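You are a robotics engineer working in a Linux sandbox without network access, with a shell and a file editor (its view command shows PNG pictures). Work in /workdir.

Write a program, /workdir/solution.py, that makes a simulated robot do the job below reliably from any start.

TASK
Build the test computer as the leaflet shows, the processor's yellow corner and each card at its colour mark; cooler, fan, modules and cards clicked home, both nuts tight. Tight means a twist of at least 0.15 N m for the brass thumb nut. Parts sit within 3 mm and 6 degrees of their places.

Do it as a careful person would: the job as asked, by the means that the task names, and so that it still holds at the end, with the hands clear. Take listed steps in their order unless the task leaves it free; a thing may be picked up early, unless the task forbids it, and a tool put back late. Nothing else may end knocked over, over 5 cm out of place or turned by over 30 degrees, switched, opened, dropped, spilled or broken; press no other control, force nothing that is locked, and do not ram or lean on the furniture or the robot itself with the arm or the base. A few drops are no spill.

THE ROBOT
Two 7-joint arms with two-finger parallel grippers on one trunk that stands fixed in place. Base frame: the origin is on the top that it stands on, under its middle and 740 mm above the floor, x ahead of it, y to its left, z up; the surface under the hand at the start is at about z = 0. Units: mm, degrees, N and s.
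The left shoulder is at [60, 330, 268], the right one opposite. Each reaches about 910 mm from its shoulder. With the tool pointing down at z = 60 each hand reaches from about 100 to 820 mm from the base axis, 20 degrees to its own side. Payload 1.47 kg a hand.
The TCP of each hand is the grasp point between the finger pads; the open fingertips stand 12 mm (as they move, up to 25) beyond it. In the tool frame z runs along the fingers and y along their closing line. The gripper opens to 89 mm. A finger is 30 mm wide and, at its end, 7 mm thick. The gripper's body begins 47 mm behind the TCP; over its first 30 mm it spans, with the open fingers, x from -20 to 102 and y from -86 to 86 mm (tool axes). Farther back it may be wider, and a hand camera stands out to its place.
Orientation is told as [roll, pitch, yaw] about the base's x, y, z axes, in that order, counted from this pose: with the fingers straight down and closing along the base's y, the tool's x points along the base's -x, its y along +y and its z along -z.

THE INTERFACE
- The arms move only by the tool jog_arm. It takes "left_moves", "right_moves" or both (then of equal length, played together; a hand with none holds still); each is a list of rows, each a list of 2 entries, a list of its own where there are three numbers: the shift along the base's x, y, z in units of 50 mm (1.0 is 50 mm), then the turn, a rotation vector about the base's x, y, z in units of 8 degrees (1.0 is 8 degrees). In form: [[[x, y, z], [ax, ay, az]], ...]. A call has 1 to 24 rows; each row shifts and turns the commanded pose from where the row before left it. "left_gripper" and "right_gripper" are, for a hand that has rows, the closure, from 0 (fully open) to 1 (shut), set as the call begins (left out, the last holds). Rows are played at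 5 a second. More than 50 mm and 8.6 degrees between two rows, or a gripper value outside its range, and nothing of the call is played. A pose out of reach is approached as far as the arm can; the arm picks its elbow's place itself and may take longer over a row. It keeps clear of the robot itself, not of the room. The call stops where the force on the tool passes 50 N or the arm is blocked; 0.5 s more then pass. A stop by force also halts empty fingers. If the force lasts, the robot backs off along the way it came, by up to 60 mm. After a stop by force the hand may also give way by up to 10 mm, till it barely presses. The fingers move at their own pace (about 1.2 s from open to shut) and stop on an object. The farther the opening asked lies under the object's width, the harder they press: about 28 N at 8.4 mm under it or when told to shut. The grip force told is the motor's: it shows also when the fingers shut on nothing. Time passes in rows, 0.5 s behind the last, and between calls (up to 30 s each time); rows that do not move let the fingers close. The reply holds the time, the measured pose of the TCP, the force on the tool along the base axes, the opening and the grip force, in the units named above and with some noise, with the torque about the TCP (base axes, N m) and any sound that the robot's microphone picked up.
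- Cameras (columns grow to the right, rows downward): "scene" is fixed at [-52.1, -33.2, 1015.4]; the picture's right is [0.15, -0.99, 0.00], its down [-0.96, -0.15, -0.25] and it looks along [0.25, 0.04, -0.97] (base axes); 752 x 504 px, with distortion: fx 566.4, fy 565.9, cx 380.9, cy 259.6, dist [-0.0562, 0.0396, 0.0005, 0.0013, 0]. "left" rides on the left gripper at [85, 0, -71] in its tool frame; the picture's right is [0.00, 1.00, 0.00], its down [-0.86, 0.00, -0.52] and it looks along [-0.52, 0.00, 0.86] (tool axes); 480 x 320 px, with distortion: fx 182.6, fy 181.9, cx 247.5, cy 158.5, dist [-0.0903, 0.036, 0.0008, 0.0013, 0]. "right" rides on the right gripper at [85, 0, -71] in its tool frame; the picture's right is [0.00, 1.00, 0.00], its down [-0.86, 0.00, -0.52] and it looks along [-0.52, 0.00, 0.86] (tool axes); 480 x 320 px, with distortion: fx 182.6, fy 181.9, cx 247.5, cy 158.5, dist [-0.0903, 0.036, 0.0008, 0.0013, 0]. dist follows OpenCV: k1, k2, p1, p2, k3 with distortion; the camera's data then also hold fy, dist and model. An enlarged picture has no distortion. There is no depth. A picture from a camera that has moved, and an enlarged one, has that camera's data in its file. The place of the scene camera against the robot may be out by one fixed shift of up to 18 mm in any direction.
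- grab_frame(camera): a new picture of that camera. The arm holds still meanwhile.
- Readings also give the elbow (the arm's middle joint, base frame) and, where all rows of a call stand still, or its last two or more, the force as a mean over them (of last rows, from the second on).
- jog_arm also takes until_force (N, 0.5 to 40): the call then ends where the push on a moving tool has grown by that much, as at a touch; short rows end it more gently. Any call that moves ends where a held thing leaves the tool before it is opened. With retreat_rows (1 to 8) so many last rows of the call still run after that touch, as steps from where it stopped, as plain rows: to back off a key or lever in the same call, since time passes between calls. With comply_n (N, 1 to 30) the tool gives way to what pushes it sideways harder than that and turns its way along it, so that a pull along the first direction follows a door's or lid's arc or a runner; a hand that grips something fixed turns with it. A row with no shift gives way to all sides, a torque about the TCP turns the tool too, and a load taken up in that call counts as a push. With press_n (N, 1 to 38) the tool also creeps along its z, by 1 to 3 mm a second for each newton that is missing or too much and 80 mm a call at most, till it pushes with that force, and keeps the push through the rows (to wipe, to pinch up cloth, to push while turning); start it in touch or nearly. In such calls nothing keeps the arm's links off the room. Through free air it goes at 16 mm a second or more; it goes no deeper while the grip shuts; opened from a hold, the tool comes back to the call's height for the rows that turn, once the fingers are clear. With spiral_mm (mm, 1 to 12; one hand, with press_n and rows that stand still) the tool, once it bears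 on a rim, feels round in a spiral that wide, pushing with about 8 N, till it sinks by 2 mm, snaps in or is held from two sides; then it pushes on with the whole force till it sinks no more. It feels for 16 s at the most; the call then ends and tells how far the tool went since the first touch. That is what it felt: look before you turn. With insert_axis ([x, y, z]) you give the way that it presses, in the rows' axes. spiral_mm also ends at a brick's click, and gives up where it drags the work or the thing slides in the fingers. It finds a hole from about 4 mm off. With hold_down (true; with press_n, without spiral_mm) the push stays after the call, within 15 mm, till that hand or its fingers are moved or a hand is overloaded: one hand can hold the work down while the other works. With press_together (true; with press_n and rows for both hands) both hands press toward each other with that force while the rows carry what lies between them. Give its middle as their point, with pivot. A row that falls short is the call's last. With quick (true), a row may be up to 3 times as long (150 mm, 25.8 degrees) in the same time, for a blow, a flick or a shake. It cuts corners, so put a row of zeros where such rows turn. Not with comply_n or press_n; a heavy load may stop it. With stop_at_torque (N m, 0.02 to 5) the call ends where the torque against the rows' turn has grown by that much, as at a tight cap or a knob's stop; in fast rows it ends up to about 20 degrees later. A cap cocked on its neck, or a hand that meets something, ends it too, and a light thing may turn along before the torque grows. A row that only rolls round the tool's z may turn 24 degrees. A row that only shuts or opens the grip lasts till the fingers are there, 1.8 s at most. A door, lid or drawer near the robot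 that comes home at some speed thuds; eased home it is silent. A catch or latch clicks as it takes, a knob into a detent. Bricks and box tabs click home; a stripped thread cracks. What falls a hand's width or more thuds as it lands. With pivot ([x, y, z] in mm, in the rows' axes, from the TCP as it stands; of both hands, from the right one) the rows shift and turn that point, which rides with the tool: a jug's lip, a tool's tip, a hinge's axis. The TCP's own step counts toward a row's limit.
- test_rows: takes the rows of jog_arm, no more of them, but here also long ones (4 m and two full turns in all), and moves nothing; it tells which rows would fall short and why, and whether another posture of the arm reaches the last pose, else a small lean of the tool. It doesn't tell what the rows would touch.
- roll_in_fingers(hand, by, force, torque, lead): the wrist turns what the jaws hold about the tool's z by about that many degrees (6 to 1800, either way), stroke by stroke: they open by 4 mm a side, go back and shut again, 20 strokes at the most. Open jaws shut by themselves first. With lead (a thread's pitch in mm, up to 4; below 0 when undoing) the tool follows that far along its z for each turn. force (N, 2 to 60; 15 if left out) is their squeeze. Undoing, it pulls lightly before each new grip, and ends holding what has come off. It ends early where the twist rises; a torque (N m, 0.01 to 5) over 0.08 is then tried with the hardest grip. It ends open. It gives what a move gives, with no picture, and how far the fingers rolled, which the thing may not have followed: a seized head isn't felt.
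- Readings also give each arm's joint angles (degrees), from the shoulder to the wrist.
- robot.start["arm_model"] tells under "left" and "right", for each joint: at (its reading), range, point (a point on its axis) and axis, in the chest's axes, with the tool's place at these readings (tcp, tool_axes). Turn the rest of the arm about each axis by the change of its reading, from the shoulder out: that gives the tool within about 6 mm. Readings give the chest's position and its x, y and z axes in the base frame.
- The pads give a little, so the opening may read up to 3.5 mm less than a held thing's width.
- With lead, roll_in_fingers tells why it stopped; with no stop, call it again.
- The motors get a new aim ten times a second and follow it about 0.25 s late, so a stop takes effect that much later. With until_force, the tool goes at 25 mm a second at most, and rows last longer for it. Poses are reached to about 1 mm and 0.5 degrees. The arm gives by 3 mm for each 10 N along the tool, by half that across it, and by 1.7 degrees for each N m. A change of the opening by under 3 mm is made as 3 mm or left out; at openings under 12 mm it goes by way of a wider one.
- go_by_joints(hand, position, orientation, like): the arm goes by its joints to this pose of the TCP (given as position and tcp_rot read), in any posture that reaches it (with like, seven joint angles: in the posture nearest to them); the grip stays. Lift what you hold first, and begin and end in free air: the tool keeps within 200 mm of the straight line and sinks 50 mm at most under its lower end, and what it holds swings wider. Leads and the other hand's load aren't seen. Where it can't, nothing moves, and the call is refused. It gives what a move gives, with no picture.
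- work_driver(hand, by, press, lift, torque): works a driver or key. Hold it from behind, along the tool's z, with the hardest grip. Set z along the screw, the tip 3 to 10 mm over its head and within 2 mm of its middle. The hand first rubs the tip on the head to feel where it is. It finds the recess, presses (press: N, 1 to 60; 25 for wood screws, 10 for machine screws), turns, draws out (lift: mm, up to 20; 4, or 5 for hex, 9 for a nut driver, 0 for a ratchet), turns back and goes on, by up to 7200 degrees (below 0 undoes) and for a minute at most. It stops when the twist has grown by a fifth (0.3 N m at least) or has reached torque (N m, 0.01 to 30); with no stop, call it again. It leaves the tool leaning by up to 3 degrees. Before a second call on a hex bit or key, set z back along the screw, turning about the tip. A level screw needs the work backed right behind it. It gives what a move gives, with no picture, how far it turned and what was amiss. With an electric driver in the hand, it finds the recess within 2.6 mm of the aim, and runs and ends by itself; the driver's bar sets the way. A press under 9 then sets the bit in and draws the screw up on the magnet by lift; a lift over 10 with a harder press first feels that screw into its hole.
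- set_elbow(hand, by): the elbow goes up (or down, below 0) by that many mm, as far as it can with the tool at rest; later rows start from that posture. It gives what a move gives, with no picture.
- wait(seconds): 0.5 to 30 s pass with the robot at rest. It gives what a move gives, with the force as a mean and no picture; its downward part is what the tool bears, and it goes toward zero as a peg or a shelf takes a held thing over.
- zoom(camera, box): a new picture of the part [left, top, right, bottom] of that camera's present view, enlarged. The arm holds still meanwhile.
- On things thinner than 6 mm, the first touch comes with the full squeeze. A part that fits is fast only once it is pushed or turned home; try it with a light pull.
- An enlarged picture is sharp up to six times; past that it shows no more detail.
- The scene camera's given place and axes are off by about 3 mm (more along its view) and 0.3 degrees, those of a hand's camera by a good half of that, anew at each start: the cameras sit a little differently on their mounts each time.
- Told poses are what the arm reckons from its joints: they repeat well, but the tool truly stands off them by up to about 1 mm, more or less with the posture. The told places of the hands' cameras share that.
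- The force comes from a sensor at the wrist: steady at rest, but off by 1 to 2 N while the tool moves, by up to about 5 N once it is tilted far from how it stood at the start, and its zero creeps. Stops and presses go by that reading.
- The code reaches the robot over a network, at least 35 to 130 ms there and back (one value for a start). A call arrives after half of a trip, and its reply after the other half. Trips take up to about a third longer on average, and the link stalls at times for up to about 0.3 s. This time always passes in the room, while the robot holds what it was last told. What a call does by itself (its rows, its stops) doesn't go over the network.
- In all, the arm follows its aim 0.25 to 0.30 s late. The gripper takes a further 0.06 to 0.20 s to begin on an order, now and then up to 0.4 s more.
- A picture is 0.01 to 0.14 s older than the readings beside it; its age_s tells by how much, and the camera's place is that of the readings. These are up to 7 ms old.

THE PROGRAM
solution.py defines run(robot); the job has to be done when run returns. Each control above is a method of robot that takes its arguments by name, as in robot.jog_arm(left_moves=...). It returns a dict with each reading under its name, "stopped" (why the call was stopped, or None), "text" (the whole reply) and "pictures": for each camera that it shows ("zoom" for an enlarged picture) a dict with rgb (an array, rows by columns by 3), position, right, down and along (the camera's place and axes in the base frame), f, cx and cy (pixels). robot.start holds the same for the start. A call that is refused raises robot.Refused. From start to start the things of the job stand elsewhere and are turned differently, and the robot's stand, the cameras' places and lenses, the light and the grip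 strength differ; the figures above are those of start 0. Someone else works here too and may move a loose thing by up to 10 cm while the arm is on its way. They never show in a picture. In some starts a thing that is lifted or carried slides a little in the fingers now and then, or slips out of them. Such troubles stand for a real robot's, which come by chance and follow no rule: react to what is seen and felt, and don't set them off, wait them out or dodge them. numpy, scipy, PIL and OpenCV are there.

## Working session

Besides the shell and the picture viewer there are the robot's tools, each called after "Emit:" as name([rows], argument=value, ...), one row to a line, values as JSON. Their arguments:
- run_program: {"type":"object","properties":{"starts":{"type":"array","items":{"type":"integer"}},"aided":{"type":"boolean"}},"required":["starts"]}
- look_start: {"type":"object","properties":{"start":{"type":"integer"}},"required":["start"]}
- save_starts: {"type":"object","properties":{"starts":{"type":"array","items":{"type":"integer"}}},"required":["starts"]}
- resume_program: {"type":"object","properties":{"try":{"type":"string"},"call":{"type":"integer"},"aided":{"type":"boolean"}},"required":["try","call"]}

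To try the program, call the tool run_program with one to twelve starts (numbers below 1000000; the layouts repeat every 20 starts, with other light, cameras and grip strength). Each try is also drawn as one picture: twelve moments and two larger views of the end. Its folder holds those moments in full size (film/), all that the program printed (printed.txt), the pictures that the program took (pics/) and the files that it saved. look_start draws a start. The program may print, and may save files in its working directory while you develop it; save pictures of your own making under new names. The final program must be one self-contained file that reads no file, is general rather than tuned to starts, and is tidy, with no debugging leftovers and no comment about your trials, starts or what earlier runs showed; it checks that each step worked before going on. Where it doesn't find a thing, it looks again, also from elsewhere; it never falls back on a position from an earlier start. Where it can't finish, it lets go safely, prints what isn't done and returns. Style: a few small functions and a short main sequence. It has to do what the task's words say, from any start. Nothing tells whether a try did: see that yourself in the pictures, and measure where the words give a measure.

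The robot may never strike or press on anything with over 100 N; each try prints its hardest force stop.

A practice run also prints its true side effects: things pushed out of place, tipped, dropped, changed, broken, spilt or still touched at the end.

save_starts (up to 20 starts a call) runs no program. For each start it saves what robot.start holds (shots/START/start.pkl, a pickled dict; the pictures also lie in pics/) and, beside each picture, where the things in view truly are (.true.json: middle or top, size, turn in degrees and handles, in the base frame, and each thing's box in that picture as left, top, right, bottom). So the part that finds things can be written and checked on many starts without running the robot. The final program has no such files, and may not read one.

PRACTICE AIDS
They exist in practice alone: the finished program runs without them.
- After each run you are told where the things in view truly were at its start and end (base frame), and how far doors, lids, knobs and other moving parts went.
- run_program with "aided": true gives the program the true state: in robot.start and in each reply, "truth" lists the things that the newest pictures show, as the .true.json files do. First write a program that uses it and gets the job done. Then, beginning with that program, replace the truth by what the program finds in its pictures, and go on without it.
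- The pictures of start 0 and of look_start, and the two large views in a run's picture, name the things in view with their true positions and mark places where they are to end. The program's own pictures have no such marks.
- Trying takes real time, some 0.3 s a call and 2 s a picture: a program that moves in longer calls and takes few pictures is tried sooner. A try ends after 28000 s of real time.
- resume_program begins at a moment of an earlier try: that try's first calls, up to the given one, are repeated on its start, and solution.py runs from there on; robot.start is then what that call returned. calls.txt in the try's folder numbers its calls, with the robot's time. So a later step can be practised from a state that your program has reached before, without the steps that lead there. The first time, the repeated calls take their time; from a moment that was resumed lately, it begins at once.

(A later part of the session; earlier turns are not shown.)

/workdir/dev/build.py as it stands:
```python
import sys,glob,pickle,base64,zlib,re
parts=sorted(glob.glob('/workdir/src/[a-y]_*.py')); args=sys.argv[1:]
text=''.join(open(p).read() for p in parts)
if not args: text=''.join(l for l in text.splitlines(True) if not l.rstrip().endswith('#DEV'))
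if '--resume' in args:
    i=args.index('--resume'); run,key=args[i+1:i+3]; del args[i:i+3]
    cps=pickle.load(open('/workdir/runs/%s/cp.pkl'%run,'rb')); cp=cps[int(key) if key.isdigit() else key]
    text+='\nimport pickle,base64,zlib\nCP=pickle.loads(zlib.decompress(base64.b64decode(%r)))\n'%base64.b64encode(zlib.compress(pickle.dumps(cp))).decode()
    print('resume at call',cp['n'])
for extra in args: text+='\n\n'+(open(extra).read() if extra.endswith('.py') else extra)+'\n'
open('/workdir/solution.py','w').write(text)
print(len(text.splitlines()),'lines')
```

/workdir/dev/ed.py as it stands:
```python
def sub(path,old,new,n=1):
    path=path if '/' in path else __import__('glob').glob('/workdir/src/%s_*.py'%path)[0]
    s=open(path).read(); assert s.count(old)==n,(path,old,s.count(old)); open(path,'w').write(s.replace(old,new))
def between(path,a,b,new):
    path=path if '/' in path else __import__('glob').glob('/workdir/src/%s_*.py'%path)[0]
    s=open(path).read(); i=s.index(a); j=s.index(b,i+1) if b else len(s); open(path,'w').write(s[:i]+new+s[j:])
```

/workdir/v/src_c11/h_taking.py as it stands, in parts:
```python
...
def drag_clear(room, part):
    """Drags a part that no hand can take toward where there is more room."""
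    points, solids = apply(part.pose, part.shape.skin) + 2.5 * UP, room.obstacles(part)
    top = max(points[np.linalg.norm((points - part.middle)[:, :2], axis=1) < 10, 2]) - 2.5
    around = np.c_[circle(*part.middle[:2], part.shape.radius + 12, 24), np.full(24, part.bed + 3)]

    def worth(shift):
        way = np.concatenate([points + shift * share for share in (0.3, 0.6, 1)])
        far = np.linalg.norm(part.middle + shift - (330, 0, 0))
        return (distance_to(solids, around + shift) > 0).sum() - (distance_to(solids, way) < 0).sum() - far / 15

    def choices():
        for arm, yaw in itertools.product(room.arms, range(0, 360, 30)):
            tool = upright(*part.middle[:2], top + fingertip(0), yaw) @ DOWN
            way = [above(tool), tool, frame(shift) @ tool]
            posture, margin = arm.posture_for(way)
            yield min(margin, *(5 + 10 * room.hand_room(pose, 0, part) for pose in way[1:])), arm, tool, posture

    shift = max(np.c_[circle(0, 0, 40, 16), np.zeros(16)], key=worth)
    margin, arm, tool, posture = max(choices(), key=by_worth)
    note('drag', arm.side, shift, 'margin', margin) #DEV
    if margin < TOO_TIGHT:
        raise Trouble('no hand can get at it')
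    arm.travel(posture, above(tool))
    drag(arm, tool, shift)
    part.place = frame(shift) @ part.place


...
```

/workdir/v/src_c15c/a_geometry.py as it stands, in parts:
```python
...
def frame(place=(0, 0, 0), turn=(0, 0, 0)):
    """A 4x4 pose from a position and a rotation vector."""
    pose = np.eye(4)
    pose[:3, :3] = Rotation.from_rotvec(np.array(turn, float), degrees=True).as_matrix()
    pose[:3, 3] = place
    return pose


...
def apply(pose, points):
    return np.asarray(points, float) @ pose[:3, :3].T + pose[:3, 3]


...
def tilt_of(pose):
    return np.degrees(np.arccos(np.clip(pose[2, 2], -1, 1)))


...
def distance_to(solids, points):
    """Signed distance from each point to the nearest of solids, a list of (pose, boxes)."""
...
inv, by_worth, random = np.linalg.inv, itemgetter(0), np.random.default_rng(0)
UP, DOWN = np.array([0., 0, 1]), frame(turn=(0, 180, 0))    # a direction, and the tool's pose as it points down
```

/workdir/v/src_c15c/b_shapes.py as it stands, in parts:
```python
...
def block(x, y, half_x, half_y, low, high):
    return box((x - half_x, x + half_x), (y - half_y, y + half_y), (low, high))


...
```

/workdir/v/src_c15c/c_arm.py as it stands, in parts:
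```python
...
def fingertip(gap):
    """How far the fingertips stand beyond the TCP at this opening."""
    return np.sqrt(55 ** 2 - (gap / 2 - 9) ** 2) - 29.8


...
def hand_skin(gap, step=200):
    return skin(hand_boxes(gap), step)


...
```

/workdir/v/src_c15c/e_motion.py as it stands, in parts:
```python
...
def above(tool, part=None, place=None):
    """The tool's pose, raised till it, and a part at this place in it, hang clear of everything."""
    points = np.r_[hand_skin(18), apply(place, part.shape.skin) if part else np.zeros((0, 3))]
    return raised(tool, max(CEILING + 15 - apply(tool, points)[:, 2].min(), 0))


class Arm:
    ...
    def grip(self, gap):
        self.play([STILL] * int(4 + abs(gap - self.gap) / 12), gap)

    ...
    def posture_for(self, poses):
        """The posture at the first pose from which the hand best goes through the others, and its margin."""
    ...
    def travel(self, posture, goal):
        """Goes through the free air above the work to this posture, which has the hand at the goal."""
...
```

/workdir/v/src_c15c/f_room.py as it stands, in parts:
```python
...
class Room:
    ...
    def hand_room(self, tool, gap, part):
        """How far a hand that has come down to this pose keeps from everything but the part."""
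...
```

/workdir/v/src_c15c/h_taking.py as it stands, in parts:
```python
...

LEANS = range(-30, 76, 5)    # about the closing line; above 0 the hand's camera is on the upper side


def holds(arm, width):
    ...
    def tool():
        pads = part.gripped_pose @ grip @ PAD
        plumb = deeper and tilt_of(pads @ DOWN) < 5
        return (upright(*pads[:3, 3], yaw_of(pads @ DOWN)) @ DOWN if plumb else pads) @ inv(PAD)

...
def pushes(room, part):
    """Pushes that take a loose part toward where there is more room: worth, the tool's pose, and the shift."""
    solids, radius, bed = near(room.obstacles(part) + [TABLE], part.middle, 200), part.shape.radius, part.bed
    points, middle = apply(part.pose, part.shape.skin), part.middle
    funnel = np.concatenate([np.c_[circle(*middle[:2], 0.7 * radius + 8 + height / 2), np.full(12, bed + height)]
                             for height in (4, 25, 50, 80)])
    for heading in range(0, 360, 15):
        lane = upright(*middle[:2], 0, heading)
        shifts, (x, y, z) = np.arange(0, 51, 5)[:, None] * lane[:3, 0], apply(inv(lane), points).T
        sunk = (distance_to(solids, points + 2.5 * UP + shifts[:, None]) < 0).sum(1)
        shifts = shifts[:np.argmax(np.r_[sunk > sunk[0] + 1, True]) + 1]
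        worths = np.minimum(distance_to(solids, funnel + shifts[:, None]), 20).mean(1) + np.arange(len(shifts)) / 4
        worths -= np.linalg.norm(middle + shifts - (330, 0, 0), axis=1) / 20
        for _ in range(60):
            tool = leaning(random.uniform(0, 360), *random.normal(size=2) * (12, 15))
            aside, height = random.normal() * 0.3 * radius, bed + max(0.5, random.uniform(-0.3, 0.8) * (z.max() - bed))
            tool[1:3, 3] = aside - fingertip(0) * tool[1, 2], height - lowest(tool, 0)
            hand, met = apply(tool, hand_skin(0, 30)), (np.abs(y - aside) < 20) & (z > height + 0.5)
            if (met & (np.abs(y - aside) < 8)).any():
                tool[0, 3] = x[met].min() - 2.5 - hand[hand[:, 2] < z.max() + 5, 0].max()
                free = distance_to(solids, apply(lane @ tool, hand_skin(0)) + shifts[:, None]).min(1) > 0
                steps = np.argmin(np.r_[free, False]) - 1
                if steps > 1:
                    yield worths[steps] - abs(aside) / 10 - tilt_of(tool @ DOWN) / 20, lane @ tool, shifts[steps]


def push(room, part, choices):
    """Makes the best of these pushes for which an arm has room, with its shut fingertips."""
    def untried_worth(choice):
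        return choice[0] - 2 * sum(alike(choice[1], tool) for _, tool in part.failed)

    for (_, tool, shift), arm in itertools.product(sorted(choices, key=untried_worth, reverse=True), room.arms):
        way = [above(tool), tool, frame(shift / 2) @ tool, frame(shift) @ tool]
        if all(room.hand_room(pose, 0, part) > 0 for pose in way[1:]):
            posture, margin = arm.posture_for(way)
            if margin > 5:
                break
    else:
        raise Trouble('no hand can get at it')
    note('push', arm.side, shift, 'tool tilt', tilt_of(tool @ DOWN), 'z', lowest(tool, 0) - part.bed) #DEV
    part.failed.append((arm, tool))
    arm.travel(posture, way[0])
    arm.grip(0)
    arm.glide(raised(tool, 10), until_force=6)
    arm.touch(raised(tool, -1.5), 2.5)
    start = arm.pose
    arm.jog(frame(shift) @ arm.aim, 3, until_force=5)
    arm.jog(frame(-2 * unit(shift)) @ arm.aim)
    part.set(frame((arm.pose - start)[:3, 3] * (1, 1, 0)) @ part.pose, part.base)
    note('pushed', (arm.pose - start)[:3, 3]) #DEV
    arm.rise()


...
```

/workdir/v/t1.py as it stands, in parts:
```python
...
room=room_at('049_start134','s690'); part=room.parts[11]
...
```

```bash
cd /workdir && export PYTHONPATH=$PYTHONPATH:dev && python3 - <<'E'
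from ed import *
between('h','''            hand, met = apply(tool, hand_skin(0, 30)), (np.abs(y - aside) < 20) & (z > height + 0.5)
''','''def push(room''','''            hand, met = apply(tool, hand_skin(0, 30)), (np.abs(y - aside) < 20) & (z > height)
            overlap = -distance_to([(tool, SHUT_TIPS)], np.c_[np.full(len(y), apply(tool, TIP)[0]), y, z]).min()
            if overlap > 0.5 and met.any():
                tool[0, 3] = x[met].min() - 2.5 - hand[hand[:, 2] < z.max() + 5, 0].max()
                free = distance_to(solids, apply(lane @ tool, hand_skin(0)) + shifts[:, None]).min(1) > 0
                steps = np.argmin(np.r_[free, False]) - 1
                if steps > 1:
                    worth = worths[steps] + 1.5 * min(overlap, 4) - abs(aside) / 10 - tilt_of(tool @ DOWN) / 20
                    yield worth, lane @ tool, shifts[steps]


''')
sub('h','''LEANS = range(-30, 76, 5)    # about the closing line; above 0 the hand's camera is on the upper side
''','''LEANS = range(-30, 76, 5)    # about the closing line; above 0 the hand's camera is on the upper side
TIP, SHUT_TIPS = fingertip(0) * UP, block(0, 0, 15, 7, fingertip(0) - 41, fingertip(0))[None]
''',1)
sub('h','''        way = [above(tool), tool, frame(shift / 2) @ tool, frame(shift) @ tool]
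        if all(room.hand_room(pose, 0, part) > 0 for pose in way[1:]):
            posture, margin = arm.posture_for(way)
''','''        way = [frame(share * shift) @ tool for share in (0, 0.5, 1)]
        if all(room.hand_room(pose, 0, part) > 0 for pose in way):
            posture, margin = arm.posture_for([above(tool), *way, above(way[-1])])
''',1)
sub('h','''    arm.travel(posture, way[0])
    arm.grip(0)
''','''    arm.travel(posture, above(tool))
    arm.grip(0)
''',1)
E
grep -n "def push" -A32 src/h_taking.py | sed -n 1,60p; cat dev/mock.py | head -80
```

```text
198:def pushes(room, part):
199-    """Pushes that take a loose part toward where there is more room: worth, the tool's pose, and the shift."""
200-    solids, radius, bed = near(room.obstacles(part) + [TABLE], part.middle, 200), part.shape.radius, part.bed
201-    points, middle = apply(part.pose, part.shape.skin), part.middle
202-    funnel = np.concatenate([np.c_[circle(*middle[:2], 0.7 * radius + 8 + height / 2), np.full(12, bed + height)]
203-                             for height in (4, 25, 50, 80)])
204-    for heading in range(0, 360, 15):
205-        lane = upright(*middle[:2], 0, heading)
206-        shifts, (x, y, z) = np.arange(0, 51, 5)[:, None] * lane[:3, 0], apply(inv(lane), points).T
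207-        sunk = (distance_to(solids, points + 2.5 * UP + shifts[:, None]) < 0).sum(1)
208-        shifts = shifts[:np.argmax(np.r_[sunk > sunk[0] + 1, True]) + 1]
209-        worths = np.minimum(distance_to(solids, funnel + shifts[:, None]), 20).mean(1) + np.arange(len(shifts)) / 4
210-        worths -= np.linalg.norm(middle + shifts - (330, 0, 0), axis=1) / 20
211-        for _ in range(60):
212-            tool = leaning(random.uniform(0, 360), *random.normal(size=2) * (12, 15))
213-            aside, height = random.normal() * 0.3 * radius, bed + max(0.5, random.uniform(-0.3, 0.8) * (z.max() - bed))
214-            tool[1:3, 3] = aside - fingertip(0) * tool[1, 2], height - lowest(tool, 0)
215-            hand, met = apply(tool, hand_skin(0, 30)), (np.abs(y - aside) < 20) & (z > height)
216-            overlap = -distance_to([(tool, SHUT_TIPS)], np.c_[np.full(len(y), apply(tool, TIP)[0]), y, z]).min()
217-            if overlap > 0.5 and met.any():
218-                tool[0, 3] = x[met].min() - 2.5 - hand[hand[:, 2] < z.max() + 5, 0].max()
219-                free = distance_to(solids, apply(lane @ tool, hand_skin(0)) + shifts[:, None]).min(1) > 0
220-                steps = np.argmin(np.r_[free, False]) - 1
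221-                if steps > 1:
222-                    worth = worths[steps] + 1.5 * min(overlap, 4) - abs(aside) / 10 - tilt_of(tool @ DOWN) / 20
223-                    yield worth, lane @ tool, shifts[steps]
224-
225-
226:def push(room, part, choices):
227-    """Makes the best of these pushes for which an arm has room, with its shut fingertips."""
228-    def untried_worth(choice):
229-        return choice[0] - 2 * sum(alike(choice[1], tool) for _, tool in part.failed)
230-
231-    for (_, tool, shift), arm in itertools.product(sorted(choices, key=untried_worth, reverse=True), room.arms):
232-        way = [frame(share * shift) @ tool for share in (0, 0.5, 1)]
233-        if all(room.hand_room(pose, 0, part) > 0 for pose in way):
234-            posture, margin = arm.posture_for([above(tool), *way, above(way[-1])])
235-            if margin > 5:
236-                break
237-    else:
238-        raise Trouble('no hand can get at it')
239-    note('push', arm.side, shift, 'tool tilt', tilt_of(tool @ DOWN), 'z', lowest(tool, 0) - part.bed) #DEV
240-    part.failed.append((arm, tool))
241-    arm.travel(posture, above(tool))
242-    arm.grip(0)
243-    arm.glide(raised(tool, 10), until_force=6)
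244-    arm.touch(raised(tool, -1.5), 2.5)
245-    start = arm.pose
246-    arm.jog(frame(shift) @ arm.aim, 3, until_force=5)
247-    arm.jog(frame(-2 * unit(shift)) @ arm.aim)
248-    part.set(frame((arm.pose - start)[:3, 3] * (1, 1, 0)) @ part.pose, part.base)
249-    note('pushed', (arm.pose - start)[:3, 3]) #DEV
250-    arm.rise()
251-
252-
253-def is_stuck(room, part):
254-    """Whether a loose part has something over it, or has withstood the last two tries."""
255-    way = apply(part.pose, part.shape.skin) + np.arange(25, 100, 3)[:, None, None] * UP
256-    in_slot = part.kind.is_board and tilt_of(part.pose) < 7
257-    return not in_slot and (len(part.failed) % 3 == 2 or distance_to(room.solids(part), way).min() < -2.5)
"""Own MuJoCo stand-in: one loose part, fixed surroundings, floating hands, truth+noise for vision."""
import os
os.environ['OMP_NUM_THREADS']=os.environ['OPENBLAS_NUM_THREADS']='1'
exec(open('dev/dv.py').read())
import mujoco,io,contextlib,traceback
exec(open('dev/truthroom.py').read())
cv2.setNumThreads(1)
def note(*a): print('  *',*[np.round(x,1) if isinstance(x,(float,np.ndarray)) else x for x in a])
MASS={'processor':.03,'cooler':.1,'fan':.025,'regulator':.025,'memory module':.015,'card':.06,'clamp bar':.04,'nut':.045}
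def quat(P): return Rotation.from_matrix(P[:3,:3]).as_quat(scalar_first=True)
def S(a): return ' '.join('%.6g'%x for x in a)
def geoms(boxes,extra=''): return ''.join('<geom type="box" pos="%s" size="%s" %s/>'%(S(b[:3]/1e3),S(b[3:]/1e3),extra) for b in boxes)
def slotted(boxes,test,mouth,floor):
    out=[]
    for b in boxes:
        if not test(b): out.append(b); continue
        k=int(b[4]<b[3])
        for s in(-1,1):
            c=b.copy(); c[3+k]=(b[3+k]-mouth)/2; c[k]+=s*(mouth+c[3+k]); out.append(c)
        c=b.copy(); lo=b[2]-b[5]; c[2]=(lo+floor)/2; c[5]=(floor-lo)/2; out.append(c)
    return out
def real_boxes(t):
    if t.shape is CHIP_HOLDER: return slotted(t.shape.boxes,lambda b:abs(min(b[3:5])-3.9)<.01,1.2,12.2)
    if t.shape is CARD_HOLDER: return slotted(t.shape.boxes,lambda b:abs(b[3]-4.8)<.01,1.3,14.2)
    return t.shape.boxes
def part_geoms(p,extra=''):
    if p.shape is NUT: return '<geom type="cylinder" pos="0 0 .01" size=".012 .005" %s/><geom type="cylinder" pos="0 0 .0025" size=".007 .0025" %s/>'%(extra,extra)
    return geoms(p.shape.boxes,extra)
_y=np.linspace(0,44.5,30); POLY=np.polyfit(_y/1e3,(fingertip(2*_y)-fingertip(0))/1e3,4)[::-1]
def xml(room,part):
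    w='<geom name="table" type="plane" size="2 2 .1" contype="1" conaffinity="6"/>'
    fixed=[(t.name,t.pose,part_geoms(t,'contype="1" conaffinity="6"') if isinstance(t,Part) else geoms(real_boxes(t),'contype="1" conaffinity="6"')) for t in room.things if t is not part and t.found]
    fixed+=[('column',P,geoms(B,'contype="1" conaffinity="6"')) for P,B in COLUMNS]+[('stand',STAND[0],geoms(STAND[1],'contype="1" conaffinity="6"')),('leaflet',room.leaflet[0],geoms(room.leaflet[1],'contype="1" conaffinity="6"'))]
    for k,(n,P,g) in enumerate(fixed): w+='<body name="%s#%d" pos="%s" quat="%s">%s</body>'%(n,k,S(P[:3,3]/1e3),S(quat(P)),g)
    vol=7e-6*1e0 if False else (np.prod(2*part.shape.boxes[:,3:]/1e3,1).sum() if part.shape is not NUT else 5.3e-6)
    w+='<body name="part"><freejoint/>%s</body>'%part_geoms(part,'contype="2" conaffinity="5" density="%g" %s'%(MASS[part.name]/vol,'condim="6" friction=".6 .002 .0003"' if part.shape is NUT else ''))
    eq=act=''; B=hand_boxes(0); H='contype="4" conaffinity="3" density="0"'
    for s in 'right','left':
        w+='<body name="%s" gravcomp="1"><inertial pos="0 0 0" mass="1" diaginertia=".005 .005 .005"/>'%s
        for a,k in zip(('1 0 0','0 1 0','0 0 1'),(6000,6000,3500)): w+='<joint type="slide" axis="%s" stiffness="%d" damping="150"/>'%(a,k)
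        w+='<joint type="ball" stiffness="34" damping="1"/>'+geoms(B[10:],H)
        for f,sg in enumerate((-1,1)):
            w+='<body name="%s%d" gravcomp="1"><inertial pos="0 0 0" mass=".1" diaginertia="1e-4 1e-4 1e-4"/><joint name="%sy%d" type="slide" axis="0 %d 0" damping="60" range="0 .0445" limited="true" solreflimit=".002 1"/><joint name="%sz%d" type="slide" axis="0 0 1" damping="5"/>'%(s,f,s,f,sg,s,f)
            FB=B[5*f:5*f+5].copy(); FB[0,3]=15
            w+=geoms(FB[:1],H+' condim="4" friction=".9 .005 .0001"')+geoms(FB[1:],H)+'</body>'
            eq+='<joint joint1="%sz%d" joint2="%sy%d" polycoef="%s" solref=".002 1" solimp=".99 .999 .001"/>'%(s,f,s,f,S(POLY))
            act+='<position joint="%sy%d" kp="6700" forcerange="-28 28"/>'%(s,f)
        eq+='<joint joint1="%sy0" joint2="%sy1" solref=".002 1" solimp=".99 .999 .001"/>'%(s,s); w+='</body>'
    return '<mujoco><option timestep=".0005" integrator="implicitfast" cone="elliptic" impratio="10"/><default><geom friction=".6 .002 .0001" solref=".002 1" solimp=".98 .995 .001"/></default><worldbody>%s</worldbody><equality>%s</equality><actuator>%s</actuator></mujoco>'%(w,eq,act)
class Fake:
    class Refused(Exception): pass
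    def __init__(s,lay): s.start=pickle.load(open('shots/%d/start.pkl'%lay,'rb')); s.calls=s.pics=0; s.hits={}
    def build(s,room,part):
        s.room,s.part=room,part; s.m=mujoco.MjModel.from_xml_string(xml(room,part)); s.d=mujoco.MjData(s.m)
        s.q={'right':7,'left':18}; s.v={'right':6,'left':16}; s.aim={}; s.want={}; s.cmd={}; s.J={}
        for a in room.arms:
            s.J[a.side]=a.joints.copy(); s.put(a.side,a.pose); s.want[a.side]=s.cmd[a.side]=89.; s.d.qpos[s.q[a.side]+7:][:4]=[.0445,(fingertip(89)-fingertip(0))/1e3]*2
    def spring(s,side,P): s.aim[side]=P; s.m.qpos_spring[s.q[side]:][:7]=np.r_[P[:3,3]/1e3,quat(P)]
    def put(s,side,P): s.spring(side,P); s.d.qpos[s.q[side]:][:7]=s.m.qpos_spring[s.q[side]:][:7]
    def at(s,k):
        P=frame(s.d.qpos[k:k+3]*1e3); P[:3,:3]=Rotation.from_quat(s.d.qpos[k+3:k+7],scalar_first=True).as_matrix(); return P
    def true(s): return s.at(0)
    def set_true(s,P): s.d.qpos[:7]=np.r_[P[:3,3]/1e3,quat(P)]
    def gap(s,side): return 2e3*s.d.qpos[s.q[side]+7]
    def force(s,side): return s.d.qfrc_constraint[s.v[side]:][:3].copy()
    def tick(s):
        for k,side in enumerate(('right','left')):
            s.cmd[side]+=np.clip(s.want[side]-s.cmd[side],-1.5,1.5); s.d.ctrl[2*k:2*k+2]=s.cmd[side]/2e3
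        mujoco.mj_step(s.m,s.d,nstep=40)
    def held_by(s,side):
        b={s.m.body(side+'0').id,s.m.body(side+'1').id}; pid=s.m.body('part').id; c=s.m.geom_bodyid[s.d.contact.geom]
        return b<=set(c[(c==pid).any(1)].ravel())
    def watch(s):
        for k,c in enumerate(s.m.geom_bodyid[s.d.contact.geom]):
            n=[s.m.body(i).name for i in c]
            if '#' in n[0] or '#' in n[1]:
                f=np.zeros(6); mujoco.mj_contactForce(s.m,s.d,k,f); t=[x for x in n if '#' in x][0].split('#')[0]
                h=np.linalg.norm((s.d.contact.frame[k].reshape(3,3).T@f[:3])[:2])
                if h>2: s.hits[t]=max(s.hits.get(t,0),round(h))
    def reply(s,stopped=None):
```

```bash
cd /workdir && export PYTHONPATH=$PYTHONPATH:dev && python3 - <<'E'
from ed import *
sub('h','''        shifts, (x, y, z) = np.arange(0, 51, 5)[:, None] * lane[:3, 0], apply(inv(lane), points).T
''','''        shifts, (x, y, z) = np.arange(0, 51, 5)[:, None] * lane[:3, 0], apply(inv(lane) @ part.pose, part.shape.hull).T
''',1)
E
python3 dev/build.py >/dev/null; sed -n 80,200p dev/mock.py
```

```text
    def reply(s,stopped=None):
        s.calls+=1; r=dict(stopped=stopped,text='')
        for side in s.q:
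            P=s.at(s.q[side]); r.update({side+'_position':P[:3,3],side+'_tcp_rot':Rotation.from_matrix((P@DOWN)[:3,:3]).as_euler('xyz',degrees=True),side+'_finger_gap':s.gap(side),side+'_joint angles':s.J[side],side+'_contact_force':s.force(side),side+'_wrist_torque':np.zeros(3)})
        return r
    def wait(s,seconds):
        for _ in range(int(seconds*50)): s.tick()
        return s.reply()
    def jog_arm(s,until_force=None,**k):
        side='left' if 'left_moves' in k else 'right'; g=k.get(side+'_gripper'); stopped=None; f0=s.force(side)
        if g is not None: s.want[side]=89*(1-g)-8.4*(g==1)
        for shift,turn in k[side+'_moves']:
            shift,turn=np.array(shift)*50,np.array(turn)*8; n=10 if not until_force else max(10,int(np.linalg.norm(shift)/.5))
            assert np.linalg.norm(shift)<=50.01 and np.linalg.norm(turn)<8.7
            for _ in range(n):
                P=s.aim[side].copy(); P[:3,:3]=frame(turn=turn/n)[:3,:3]@P[:3,:3]; P[:3,3]+=shift/n
                if k.get('press_n'): P[:3,3]+=P[:3,2]*.04*(k['press_n']+(s.force(side)-f0)@P[:3,2])
                s.spring(side,P); s.tick(); F=np.linalg.norm(s.force(side)-f0)
                if F>50 or until_force and F>until_force and shift.any(): stopped='force %.0f'%F; break
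            s.watch()
            if stopped: s.spring(side,s.at(s.q[side])); break
        for _ in range(12): s.tick()
        arm=s.room.arms[side=='left']; s.J[side]=arm.chain.solve(s.aim[side],s.J[side][None],10)[0][0]
        if s.film is not None: s.film.append((s.true(),[(s.at(s.q[h]),s.gap(h)) for h in s.q]))
        return s.reply(stopped)
    film=None
    def go_by_joints(s,hand,position,orientation,like):
        P=frame(position,Rotation.from_euler('xyz',orientation,degrees=True).as_rotvec(degrees=True))@DOWN
        if s.held_by(hand): s.set_true(P@inv(s.at(s.q[hand]))@s.true())
        s.put(hand,P); s.J[hand]=np.array(like)
        for _ in range(10): s.tick()
        return s.reply()
RNG=np.random.default_rng(0)
def noisy(part,P,mm,deg): c=frame(part.shape.middle); return P@c@frame(RNG.normal(size=3)*mm,RNG.normal(size=3)*deg)@inv(c)
class Dummy:
    def __init__(s,eye): s.eye=eye
def _look(arm,point,span): arm.robot.pics+=1; return Dummy((arm.pose@arm.mount)[:3,3])
Arm.look=_look; Arm.look_round=lambda arm,point:_look(arm,point,0)
if not os.environ.get('ROUTE'): Arm.route=lambda arm,posture:[posture]
def twin(part,P,belief):
    alts=[P]
    if part.shape is BAR: alts+=[P@frame((0,0,8),(180,0,0))]
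    if part.shape is NUT: alts=[P@upright(0,0,0,y) for y in range(0,360,3)]
    return min(alts,key=lambda A:np.linalg.norm(turn_between(A,belief)))
def measure(room,thing,views,doubt,pivot=None):
    if thing is room.chassis: return True
    P=twin(thing,room.robot.true(),thing.pose)
    ok=np.linalg.norm(apply(P,thing.shape.middle)-thing.middle)<3*max(doubt[:3])+1 and np.linalg.norm(turn_between(P,thing.pose))<3*max(doubt[3:])+4
    if ok: thing.set(noisy(thing,P,.3,.5),thing.base)
    return ok
def recognise(room,part,views,place,reach=1):
    P=room.robot.true()
    return .6*(np.linalg.norm(apply(P,part.shape.middle)-place)<20+part.shape.radius/2),noisy(part,P,.4,1.2)
wrong_face=lambda *a:False; yellow_corner=lambda *a:0
def search_elsewhere(room,part): raise Trouble('it is not to be seen')
def survey(room):
    overlook(room); room.robot.pics+=12; part=room.robot.part; P=room.robot.true()
    if part.base in (room.chassis,*room.arms): return
    part.lose()
    if abs(P[1,3])<560 and -60<P[0,3]<640: put_at_rest(room,part,noisy(part,P,1,2.5),Dummy(np.array([345.,350*np.sign(P[1,3]),500])))
def make(lay):
    r=Fake(lay); room=Room(r); set_from_truth(room,truth_of(lay)+EXTRA.get(lay,[]))
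    for arm in room.arms:
        place=upright(345,-350*arm.chain.mirror,500,180)@DOWN; J,M=arm.follow(arm.chain.postures(place),[place]); arm.joints=J[(10*np.minimum(M,0)-np.abs(J[:,0]-65)).argmax()]; arm.pose=arm.aim=place; arm.gap=89.
    return room
def scenario(seed):
    """seed = 1000*part + n"""
    global RNG
    RNG=np.random.default_rng(seed); k=seed//1000; lay=int(RNG.integers(20)); room=make(lay); part=room.parts[k]
    for p in room.parts[:k]: p.base,p.place=room.chassis,upright(*p.seat,p.kind.seat_yaws[0])@frame((0,0,-1.5*(p.shape is NUT)))
    for p in room.parts[10:]:
        if p.base is None: p.place=upright(*(p.place[:2,3] if p.found else (200,-300)),0 if p.place[2,3]<6 else 10,0)
    mode=RNG.choice(['lift','way','seat'],p=(.5,.35,.15) if part.shape in(NUT,PROCESSOR,FAN) else (.75,.2,.05))
    home,seat=part.pose,room.chassis.pose@upright(*part.seat,part.kind.seat_yaws[0]); top=143-part.shape.skin[:,2].min(); v=np.zeros(3)
    if mode=='lift': P=raised(home,RNG.uniform(8,110)); v[2]=.1
    elif mode=='way':
        f=RNG.uniform(0,1); xy=home[:2,3]+(seat-home)[:2,3]*f+RNG.normal(size=2)*60*f*(1-f); P=upright(*xy,top+RNG.uniform(0,60),RNG.uniform(0,360)); v[:2]=unit((seat-home)[:2,3])*RNG.uniform(0,.25)
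    else: P=raised(seat,RNG.uniform(part.kind.entry+8,max(top-seat[2,3],45)))
    r=room.robot; r.build(room,part); r.set_true(noisy(part,P,1,4)); r.d.qvel[:6]=np.r_[v+RNG.normal(size=3)*.02,RNG.normal(size=3)*1.2]
    for n in range(400):
        r.tick()
        if n>30 and np.abs(r.d.qvel[:6]).max()<.01: break
    r.d.qvel[:6]=0
    return room,part,'L%d %s'%(lay,mode)
def where(room,part):
    P=room.robot.true(); mid=apply(P,part.shape.middle); on='table'
    for t in room.things[:3]:
        l=apply(inv(t.pose),mid)
        if (np.abs(l[:2])<t.shape.boxes[0,3:5]+5).all(): on=t.name.split()[0]; mid=l
    return '%s(%.0f,%.0f,%.0f) t%.0f'%(on,*mid,tilt_of(P))
class Done(Exception): pass
_install=install
def put(room,part):
    arm=part.base; arm.call('wait',seconds=.3); P=twin(part,room.robot.true(),part.pose); D=inv(part.pose)@P
    off,ang=np.linalg.norm(apply(D,part.shape.middle)-part.shape.middle),np.linalg.norm(turn_between(np.eye(4),D))
    if not room.robot.held_by(arm.side) or off>9 or ang>20: raise Trouble('it is not seen in the fingers %.0f %.0f'%(off,ang))
    part.set(P,arm)
    if best_seat(room,arm,part,inv(part.place))[0]<2*TOO_TIGHT:
        if not part.kind.is_board: lay_down(room,arm,part)
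        raise Trouble('its seat cannot be reached in this grip')
    raise Done
def install(room,part):
    try: _install(room,part)
    except Done: return
    off=inv(room.chassis.pose@upright(*part.seat))@room.robot.true(); assert abs(off[2,3])<.5 and tilt_of(off)<1,off
def trial(seed,film=False):
    global random
    random=np.random.default_rng(seed); t=time.process_time(); room,part,head=scenario(seed); start=where(room,part); out=io.StringIO(); room.robot.film=[] if film else None
    import signal
    def _late(*a): raise TimeoutError('late')
    signal.signal(signal.SIGVTALRM,_late); signal.setitimer(signal.ITIMER_VIRTUAL,240)
    room.marks={0:0}; P0=room.robot.true(); ok=False
    with contextlib.redirect_stdout(out):
        try: survey(room); ok=persist(room,[part])
        except Exception: print(traceback.format_exc())
    r=room.robot
    res=dict(seed=seed,name=part.name,head=head,start=start,end=where(room,part),ok=ok,log=out.getvalue(),calls=r.calls,pics=r.pics,cpu=time.process_time()-t,hits=r.hits,P0=P0,P1=r.true())
    return (res,room) if film else res
def line(r): return '%5d %-4s %-9s %-30s %s c%d p%d %.0fs !%d %s %s'%(r['seed'],r['name'][:4],r['head'],r['start'],'ok ' if r['ok'] else 'BAD',r['calls'],r['pics'],r['cpu'],r['log'].count(r['name']+':'),r['hits'] or '','' if r['ok'] else r['end']+' '+r['log'].strip().split('\n')[-1][-40:])
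def seeds(args):
    out=[]
```

```bash
cd /workdir && export PYTHONPATH=$PYTHONPATH:dev && python3 dev/build.py dev/log.py dev/x7.py PATIENCE=7
```

```text
2094 lines
```

Emit:
run_program(starts=[212,213,214,215,216,217,218,219,220,221,222,209], aided=true)

```text
start 212: the program ran to its end; ended at 1808 s after 920 calls; force stops 0; side effects: none; picture: runs/058_start212/film.png
truly, at the start (base frame, mm): test computer chassis middle [196.0, 111.0, 59.0], turned -90.0 degrees; processor middle [283.0, -116.0, 22.0], turned -99.0 degrees; clamp bar middle [223.0, 329.0, 23.0], turned -10.0 degrees; processor cooler middle [351.0, -142.0, 35.0], turned -99.0 degrees; cooler fan middle [352.0, -14.0, 6.0], turned -85.0 degrees; regulator module middle [330.0, -250.0, 33.0], turned -99.0 degrees; memory module middle [224.0, -132.0, 28.0], turned -99.0 degrees; memory module middle [192.0, -127.0, 28.0], turned -99.0 degrees; video card middle [248.0, 463.0, 52.0], turned -100.0 degrees; sound card middle [240.0, 419.0, 52.0], turned -100.0 degrees; modem card middle [232.0, 375.0, 52.0], turned -100.0 degrees; brass thumb nut middle [185.0, -234.0, 18.0], turned 81.0 degrees; brass thumb nut middle [227.0, -253.0, 18.0], turned -20.0 degrees; computer leaflet middle [562.0, 121.0, 133.0], turned -90.0 degrees; chip holder middle [283.0, -177.0, 14.0], turned -99.0 degrees; card holder middle [239.0, 397.0, 14.0], turned -100.0 degrees
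truly, at the end (base frame, mm): test computer chassis middle [195.0, 110.0, 59.0], turned -90.0 degrees; processor middle [220.0, 55.0, 26.0], turned -90.0 degrees; clamp bar middle [286.0, 159.0, 102.0], turned -90.0 degrees; processor cooler middle [220.0, 54.0, 42.0], turned -90.0 degrees; cooler fan middle [220.0, 54.0, 65.0], turned 90.0 degrees; regulator module middle [220.0, -8.0, 39.0], turned -90.0 degrees; memory module middle [133.0, 40.0, 33.0], turned -90.0 degrees; memory module middle [109.0, 40.0, 33.0], turned -90.0 degrees; video card middle [222.0, 199.0, 59.0], turned -90.0 degrees; sound card middle [221.0, 159.0, 59.0], turned -90.0 degrees; modem card middle [222.0, 118.0, 59.0], turned -90.0 degrees; brass thumb nut middle [285.0, 87.0, 113.0], turned 178.0 degrees; brass thumb nut middle [285.0, 231.0, 113.0], turned -28.0 degrees
  #912 1799s jog l  p[310.1, 81.4, 167.6] r[0.1, -0.1, -107.1] F[-1.4, 0.5, 0.4] g89.0/0  
  fit#214 CHASSIS 0.81 [-0.53  0.2  -0.01  0.   -0.   -0.07]
  fit#215 NUT 0.77 [-0.07  0.2   0.27  0.26 -0.02  0.12]
  * check [ 0.29 -0.44  0.27] 0.26 30.12
  #916 1803s jog r {'gripper': 0.64} p[345.2, -349.8, 499.5] r[0.1, 0.1, 179.9] F[0.3, -0.7, 0.2] g32.0/0  
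  #918 1804s go_ r  p[345.2, -349.8, 499.5] r[0.1, 0.1, 179.9] F[0.2, -0.9, 0.2] g32.0/0 [14, -27, -11, 96, -5, 111, 3] 
  #919 1806s go_ l  p[342.1, 141.3, 383.1] r[2.7, 4.8, -151.2] F[-1.2, 1.3, 0.4] g89.0/0 [34, -30, 2, 120, -2, 85, 64] 
  #920 1808s go_ l  p[345.3, 350.6, 500.6] r[0.1, 0.1, -179.9] F[-1.5, 0.7, 0.6] g89.0/0 [55, -35, -30, 95, -19, 115, 21] 
RESULT built real 1824 cpu 277 zoo 234/140 go_ 132/162 jog 542/871 wai 12/7                                                                                                                                                                                                                                                                                                                                                                                                                                                                                                                                                                                                                                                                                                                                                                                                                                                                                                                                                                                                                                                                                                                                                                                                                                                                                                                                                                                                                                                                                                                                                                                                                                                                                                                                                                     .

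start 213: the program ran to its end; ended at 2291 s after 1138 calls; force stops 0; side effects: none; picture: runs/058_start213/film.png
truly, at the start (base frame, mm): test computer chassis middle [245.0, 77.0, 59.0], turned -26.0 degrees; processor middle [268.0, -151.0, 22.0], turned -100.0 degrees; clamp bar middle [303.0, 290.0, 23.0], turned -9.0 degrees; processor cooler middle [336.0, -178.0, 35.0], turned -100.0 degrees; cooler fan middle [256.0, -222.0, 20.0], turned -100.0 degrees; regulator module middle [314.0, -286.0, 33.0], turned -100.0 degrees; memory module middle [209.0, -166.0, 28.0], turned -100.0 degrees; memory module middle [178.0, -161.0, 28.0], turned -100.0 degrees; video card middle [324.0, 426.0, 52.0], turned -99.0 degrees; sound card middle [317.0, 381.0, 52.0], turned -99.0 degrees; modem card middle [310.0, 337.0, 52.0], turned -99.0 degrees; brass thumb nut middle [169.0, -268.0, 18.0], turned 80.0 degrees; brass thumb nut middle [224.0, -277.0, 18.0], turned 80.0 degrees; chip holder middle [268.0, -212.0, 14.0], turned -100.0 degrees; computer leaflet middle [564.0, 64.0, 133.0], turned -93.0 degrees; card holder middle [316.0, 359.0, 14.0], turned -99.0 degrees
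truly, at the end (base frame, mm): test computer chassis middle [244.0, 77.0, 59.0], turned -26.0 degrees; processor middle [306.0, 75.0, 26.0], turned -26.0 degrees; clamp bar middle [240.0, 180.0, 102.0], turned -26.0 degrees; processor cooler middle [306.0, 75.0, 42.0], turned -26.0 degrees; cooler fan middle [306.0, 75.0, 65.0], turned -26.0 degrees; regulator module middle [362.0, 49.0, 39.0], turned -26.0 degrees; memory module middle [281.0, -10.0, 32.0], turned -26.0 degrees; memory module middle [270.0, -31.0, 32.0], turned -26.0 degrees; video card middle [176.0, 139.0, 59.0], turned -26.0 degrees; sound card middle [213.0, 122.0, 59.0], turned -26.0 degrees; modem card middle [249.0, 104.0, 59.0], turned -26.0 degrees; brass thumb nut middle [305.0, 148.0, 113.0], turned -118.0 degrees; brass thumb nut middle [175.0, 210.0, 113.0], turned 120.0 degrees
  
  #1125 2283s jog l  p[322.7, 166.3, 168.1] r[-0.1, 0.4, 136.7] F[-1.2, -0.2, -0.6] g88.8/0  
  #1128 2284s jog l  p[287.6, 130.2, 167.9] r[-0.1, 0.3, 136.7] F[-0.9, -0.1, -1.0] g88.8/0  
  fit#207 CHASSIS 0.95 [-0.05  0.15  0.05 -0.    0.    0.02]
  fit#208 NUT 0.70 [-0.2   0.26 -0.66 -0.31  0.1   0.06]
  * check [ 0.24  0.3  -0.66] 0.32 150.06
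  #1133 2288s go_ r  p[344.6, -349.6, 500.2] r[0.2, 0.1, 180.0] F[-1.4, -0.6, -0.2] g88.8/0 [15, -27, -11, 96, -6, 111, 3] 
  #1134 2289s go_ l  p[337.1, 172.8, 368.1] r[-0.8, 3.4, 151.3] F[-1.3, 0.9, -0.7] g88.8/0 [41, -34, -8, 125, -5, 85, 6] 
  #1135 2291s go_ l  p[344.8, 350.4, 499.6] r[0.2, -0.1, 180.0] F[-1.2, 0.0, -0.5] g88.8/0 [55, -35, -30, 95, -19, 116, 21] 
RESULT built real 2253 cpu 496 zoo 259/159 go_ 196/285 jog 664/954 wai 16/9                                                                                                                                                                                                                                                                                                                                                                                                                                                                                                                                                                                                                                                                                                                                                                                                                                                                                                                                                                                                                                                                                                                                                                                                                                                                                                                                                                                                                                                                                                                                                                                                                                                                                                                                                                     .

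start 214: the program ran to its end; ended at 1851 s after 799 calls; force stops 0; side effects: none; picture: runs/058_start214/film.png
truly, at the start (base frame, mm): test computer chassis middle [330.0, 65.0, 59.0], turned -81.0 degrees; processor middle [275.0, -145.0, 22.0], turned -90.0 degrees; clamp bar middle [342.0, 291.0, 23.0], turned 9.0 degrees; processor cooler middle [347.0, -160.0, 35.0], turned -90.0 degrees; cooler fan middle [275.0, -217.0, 20.0], turned -90.0 degrees; regulator module middle [343.0, -270.0, 33.0], turned -90.0 degrees; memory module middle [220.0, -170.0, 28.0], turned -90.0 degrees; memory module middle [188.0, -170.0, 28.0], turned -90.0 degrees; video card middle [322.0, 426.0, 52.0], turned -81.0 degrees; sound card middle [329.0, 382.0, 52.0], turned -81.0 degrees; modem card middle [336.0, 337.0, 52.0], turned -81.0 degrees; brass thumb nut middle [318.0, -309.0, 9.0], turned -171.0 degrees; brass thumb nut middle [213.0, -290.0, 18.0], turned -18.0 degrees; computer leaflet middle [580.0, 70.0, 133.0], turned -90.0 degrees; chip holder middle [285.0, -205.0, 14.0], turned -90.0 degrees; card holder middle [335.0, 360.0, 14.0], turned -81.0 degrees
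truly, at the end (base frame, mm): test computer chassis middle [329.0, 70.0, 59.0], turned -80.0 degrees; processor middle [363.0, 19.0, 26.0], turned -80.0 degrees; clamp bar middle [411.0, 133.0, 102.0], turned -80.0 degrees; processor cooler middle [363.0, 19.0, 42.0], turned -80.0 degrees; cooler fan middle [363.0, 19.0, 65.0], turned -80.0 degrees; regulator module middle [374.0, -42.0, 39.0], turned -80.0 degrees; memory module middle [280.0, -9.0, 32.0], turned -80.0 degrees; memory module middle [256.0, -13.0, 32.0], turned -80.0 degrees; video card middle [341.0, 162.0, 59.0], turned -80.0 degrees; sound card middle [348.0, 122.0, 59.0], turned -80.0 degrees; modem card middle [354.0, 82.0, 59.0], turned -80.0 degrees; brass thumb nut middle [398.0, 204.0, 119.0], turned -97.0 degrees; brass thumb nut middle [422.0, 62.0, 113.0], turned 160.0 degrees
9] F[-1.1, -0.3, -0.3] g88.8/0 [33, 8, 0, 76, 0, 96, 33] 
  rec#211 NUT 0.00 x1 [410. 275.  18.] tilt 80
  rec#212 NUT 0.00 x1 [149. 327.  18.] tilt 90
  rec#213 NUT 0.00 x1 [ 187. -214.   24.] tilt 77
  #794 1844s go_ l  p[405.8, 197.3, 505.0] r[-4.0, 4.8, -179.6] F[-0.7, -0.3, -0.2] g88.8/0 [43, -14, -14, 85, -10, 106, 28] 
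  #795 1846s go_ l  p[345.4, 348.9, 499.3] r[0.3, 0.1, 180.0] F[-0.2, 0.0, -0.2] g88.8/0 [55, -35, -30, 95, -19, 115, 21] 
nut: it is not to be seen
  #798 1849s go_ r  p[345.2, -349.6, 500.5] r[0.1, -0.1, 179.9] F[-0.6, 0.9, -0.9] g88.8/0 [15, -27, -11, 96, -5, 111, 3] 
  #799 1851s go_ l  p[345.2, 349.9, 499.7] r[0.2, 0.0, 180.0] F[-0.3, 0.0, 0.1] g88.8/0 [55, -35, -30, 95, -19, 115, 21] 
RESULT [10] real 2119 cpu 678 zoo 231/208 go_ 138/190 jog 416/605 wai 14/52                                                                                                                                                                                                                                                                                                                                                                                                                                                                                                                                                                                                                                                                                                                                                                                                                                                                                                                                                                                                                                                                                                                                                                                                                                                                                                                                                                                                                                                                                                                                                                                                                                                                                                                                                                     .

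start 215: the program ran to its end; ended at 1433 s after 718 calls; force stops 0; side effects: none; picture: runs/058_start215/film.png
truly, at the start (base frame, mm): test computer chassis middle [306.0, 13.0, 59.0], turned -88.0 degrees; processor middle [324.0, -209.0, 22.0], turned -90.0 degrees; clamp bar middle [336.0, 232.0, 23.0], turned 6.0 degrees; processor cooler middle [396.0, -223.0, 35.0], turned -90.0 degrees; cooler fan middle [325.0, -281.0, 20.0], turned -90.0 degrees; regulator module middle [393.0, -333.0, 33.0], turned -90.0 degrees; memory module middle [269.0, -235.0, 28.0], turned -90.0 degrees; memory module middle [237.0, -235.0, 28.0], turned -90.0 degrees; video card middle [321.0, 368.0, 52.0], turned -84.0 degrees; sound card middle [326.0, 323.0, 52.0], turned -84.0 degrees; modem card middle [331.0, 278.0, 52.0], turned -84.0 degrees; brass thumb nut middle [247.0, -342.0, 18.0], turned 90.0 degrees; brass thumb nut middle [292.0, -342.0, 18.0], turned -57.0 degrees; chip holder middle [334.0, -269.0, 14.0], turned -90.0 degrees; computer leaflet middle [615.0, -26.0, 133.0], turned -89.0 degrees; card holder middle [331.0, 302.0, 14.0], turned -84.0 degrees
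truly, at the end (base frame, mm): test computer chassis middle [306.0, 13.0, 59.0], turned -88.0 degrees; processor middle [333.0, -42.0, 26.0], turned -88.0 degrees; clamp bar middle [396.0, 64.0, 102.0], turned -88.0 degrees; processor cooler middle [333.0, -42.0, 42.0], turned -88.0 degrees; cooler fan middle [333.0, -42.0, 65.0], turned -88.0 degrees; regulator module middle [336.0, -104.0, 39.0], turned -88.0 degrees; memory module middle [247.0, -59.0, 32.0], turned -88.0 degrees; memory module middle [223.0, -60.0, 32.0], turned -88.0 degrees; video card middle [330.0, 103.0, 59.0], turned -88.0 degrees; sound card middle [331.0, 62.0, 59.0], turned -88.0 degrees; modem card middle [333.0, 22.0, 59.0], turned -88.0 degrees; brass thumb nut middle [398.0, -8.0, 113.0], turned -25.0 degrees; brass thumb nut middle [392.0, 136.0, 113.0], turned -155.0 degrees
, 1.4] g88.3/0  
  #708 1424s jog l  p[373.1, -0.5, 168.0] r[0.0, -0.1, -99.7] F[0.7, -1.2, 0.8] g88.3/0  
  #711 1425s jog l  p[422.1, -9.6, 167.7] r[-0.1, -0.1, -99.7] F[0.5, -0.8, 1.3] g88.3/0  
  fit#140 CHASSIS 0.85 [ 0.13 -0.16 -0.02 -0.   -0.   -0.04]
  fit#141 NUT 0.72 [ 0.03  0.16 -0.6  -0.03  0.53 -0.06]
  * check [-0.07  0.31 -0.6 ] 0.53 149.94
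  #716 1429s go_ r  p[344.9, -349.8, 499.9] r[-0.1, 0.1, 179.9] F[0.7, -0.5, 0.3] g88.7/0 [14, -27, -11, 96, -5, 111, 3] 
  #717 1431s go_ l  p[426.6, 131.5, 391.7] r[0.5, 9.5, -142.1] F[0.1, -1.7, 1.1] g88.3/0 [43, -14, -8, 106, -11, 85, 74] 
  #718 1433s go_ l  p[344.7, 350.3, 499.9] r[0.1, -0.1, 179.9] F[0.4, -1.3, 1.2] g88.3/0 [55, -35, -30, 95, -19, 116, 21] 
RESULT built real 1275 cpu 113 zoo 143/94 go_ 93/105 jog 480/701 wai 2/1                                                                                                                                                                                                                                                                                                                                                                                                                                                                                                                                                                                                                                                                                                                                                                                                                                                                                                                                                                                                                                                                                                                                                                                                                                                                                                                                                                                                                                                                                                                                                                                                                                                                                                                                                                     .

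start 216: the program ran to its end; ended at 1491 s after 745 calls; force stops 0; side effects: none; picture: runs/058_start216/film.png
truly, at the start (base frame, mm): test computer chassis middle [331.0, 23.0, 59.0], turned 24.0 degrees; processor middle [325.0, -195.0, 22.0], turned -90.0 degrees; clamp bar middle [335.0, 242.0, 23.0], turned 12.0 degrees; processor cooler middle [397.0, -210.0, 35.0], turned -90.0 degrees; cooler fan middle [325.0, -267.0, 20.0], turned -90.0 degrees; regulator module middle [393.0, -320.0, 33.0], turned -90.0 degrees; memory module middle [270.0, -220.0, 28.0], turned -90.0 degrees; memory module middle [238.0, -220.0, 28.0], turned -90.0 degrees; video card middle [307.0, 376.0, 52.0], turned -78.0 degrees; sound card middle [317.0, 332.0, 52.0], turned -78.0 degrees; modem card middle [326.0, 288.0, 52.0], turned -78.0 degrees; brass thumb nut middle [372.0, -359.0, 11.0], turned -11.0 degrees; brass thumb nut middle [303.0, -327.0, 18.0], turned 90.0 degrees; computer leaflet middle [619.0, 54.0, 133.0], turned -91.0 degrees; card holder middle [324.0, 311.0, 14.0], turned -78.0 degrees; chip holder middle [335.0, -255.0, 14.0], turned -90.0 degrees
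truly, at the end (base frame, mm): test computer chassis middle [331.0, 23.0, 59.0], turned 24.0 degrees; processor middle [372.0, 69.0, 26.0], turned 24.0 degrees; clamp bar middle [251.0, 85.0, 102.0], turned 24.0 degrees; processor cooler middle [372.0, 69.0, 42.0], turned 24.0 degrees; cooler fan middle [372.0, 69.0, 65.0], turned 24.0 degrees; regulator module middle [429.0, 94.0, 39.0], turned 24.0 degrees; memory module middle [420.0, -5.0, 32.0], turned -156.0 degrees; memory module middle [431.0, -27.0, 32.0], turned -156.0 degrees; video card middle [239.0, 11.0, 59.0], turned 24.0 degrees; sound card middle [276.0, 28.0, 59.0], turned 24.0 degrees; modem card middle [313.0, 44.0, 59.0], turned 24.0 degrees; brass thumb nut middle [185.0, 57.0, 113.0], turned -127.0 degrees; brass thumb nut middle [316.0, 116.0, 113.0], turned 103.0 degrees
6] g88.8/0  
  #735 1482s jog r  p[308.9, 139.7, 168.3] r[-0.1, 0.1, -158.4] F[-0.4, 0.5, -0.7] g88.8/0  
  #738 1483s jog r  p[327.5, 92.9, 168.7] r[-0.1, 0.1, -158.4] F[-0.1, 0.7, -0.6] g88.8/0  
  fit#140 CHASSIS 0.95 [ 0.19  0.11 -0.    0.   -0.    0.02]
  fit#141 NUT 0.77 [ 0.34  0.17  0.32  0.27 -0.54  0.12]
  * check [ 0.09 -0.58  0.33] 0.61 30.12
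  #743 1488s go_ r  p[439.7, -120.8, 354.1] r[5.5, 2.2, -169.0] F[0.0, 0.7, -0.2] g88.8/0 [22, -9, 10, 106, -4, 83, 21] 
  #744 1490s go_ r  p[345.7, -350.0, 499.9] r[-0.1, 0.0, -179.8] F[-0.5, 0.4, -0.6] g88.8/0 [15, -27, -11, 96, -5, 111, 3] 
  #745 1491s go_ l  p[345.1, 349.7, 499.8] r[0.0, 0.1, -179.9] F[0.1, -0.4, 0.0] g88.4/0 [55, -35, -30, 95, -19, 115, 21] 
RESULT built real 1306 cpu 114 zoo 148/98 go_ 96/111 jog 499/791 wai 2/1                                                                                                                                                                                                                                                                                                                                                                                                                                                                                                                                                                                                                                                                                                                                                                                                                                                                                                                                                                                                                                                                                                                                                                                                                                                                                                                                                                                                                                                                                                                                                                                                                                                                                                                                                                     .

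start 217: the program ran to its end; ended at 1751 s after 843 calls; force stops 0; side effects: none; picture: runs/058_start217/film.png
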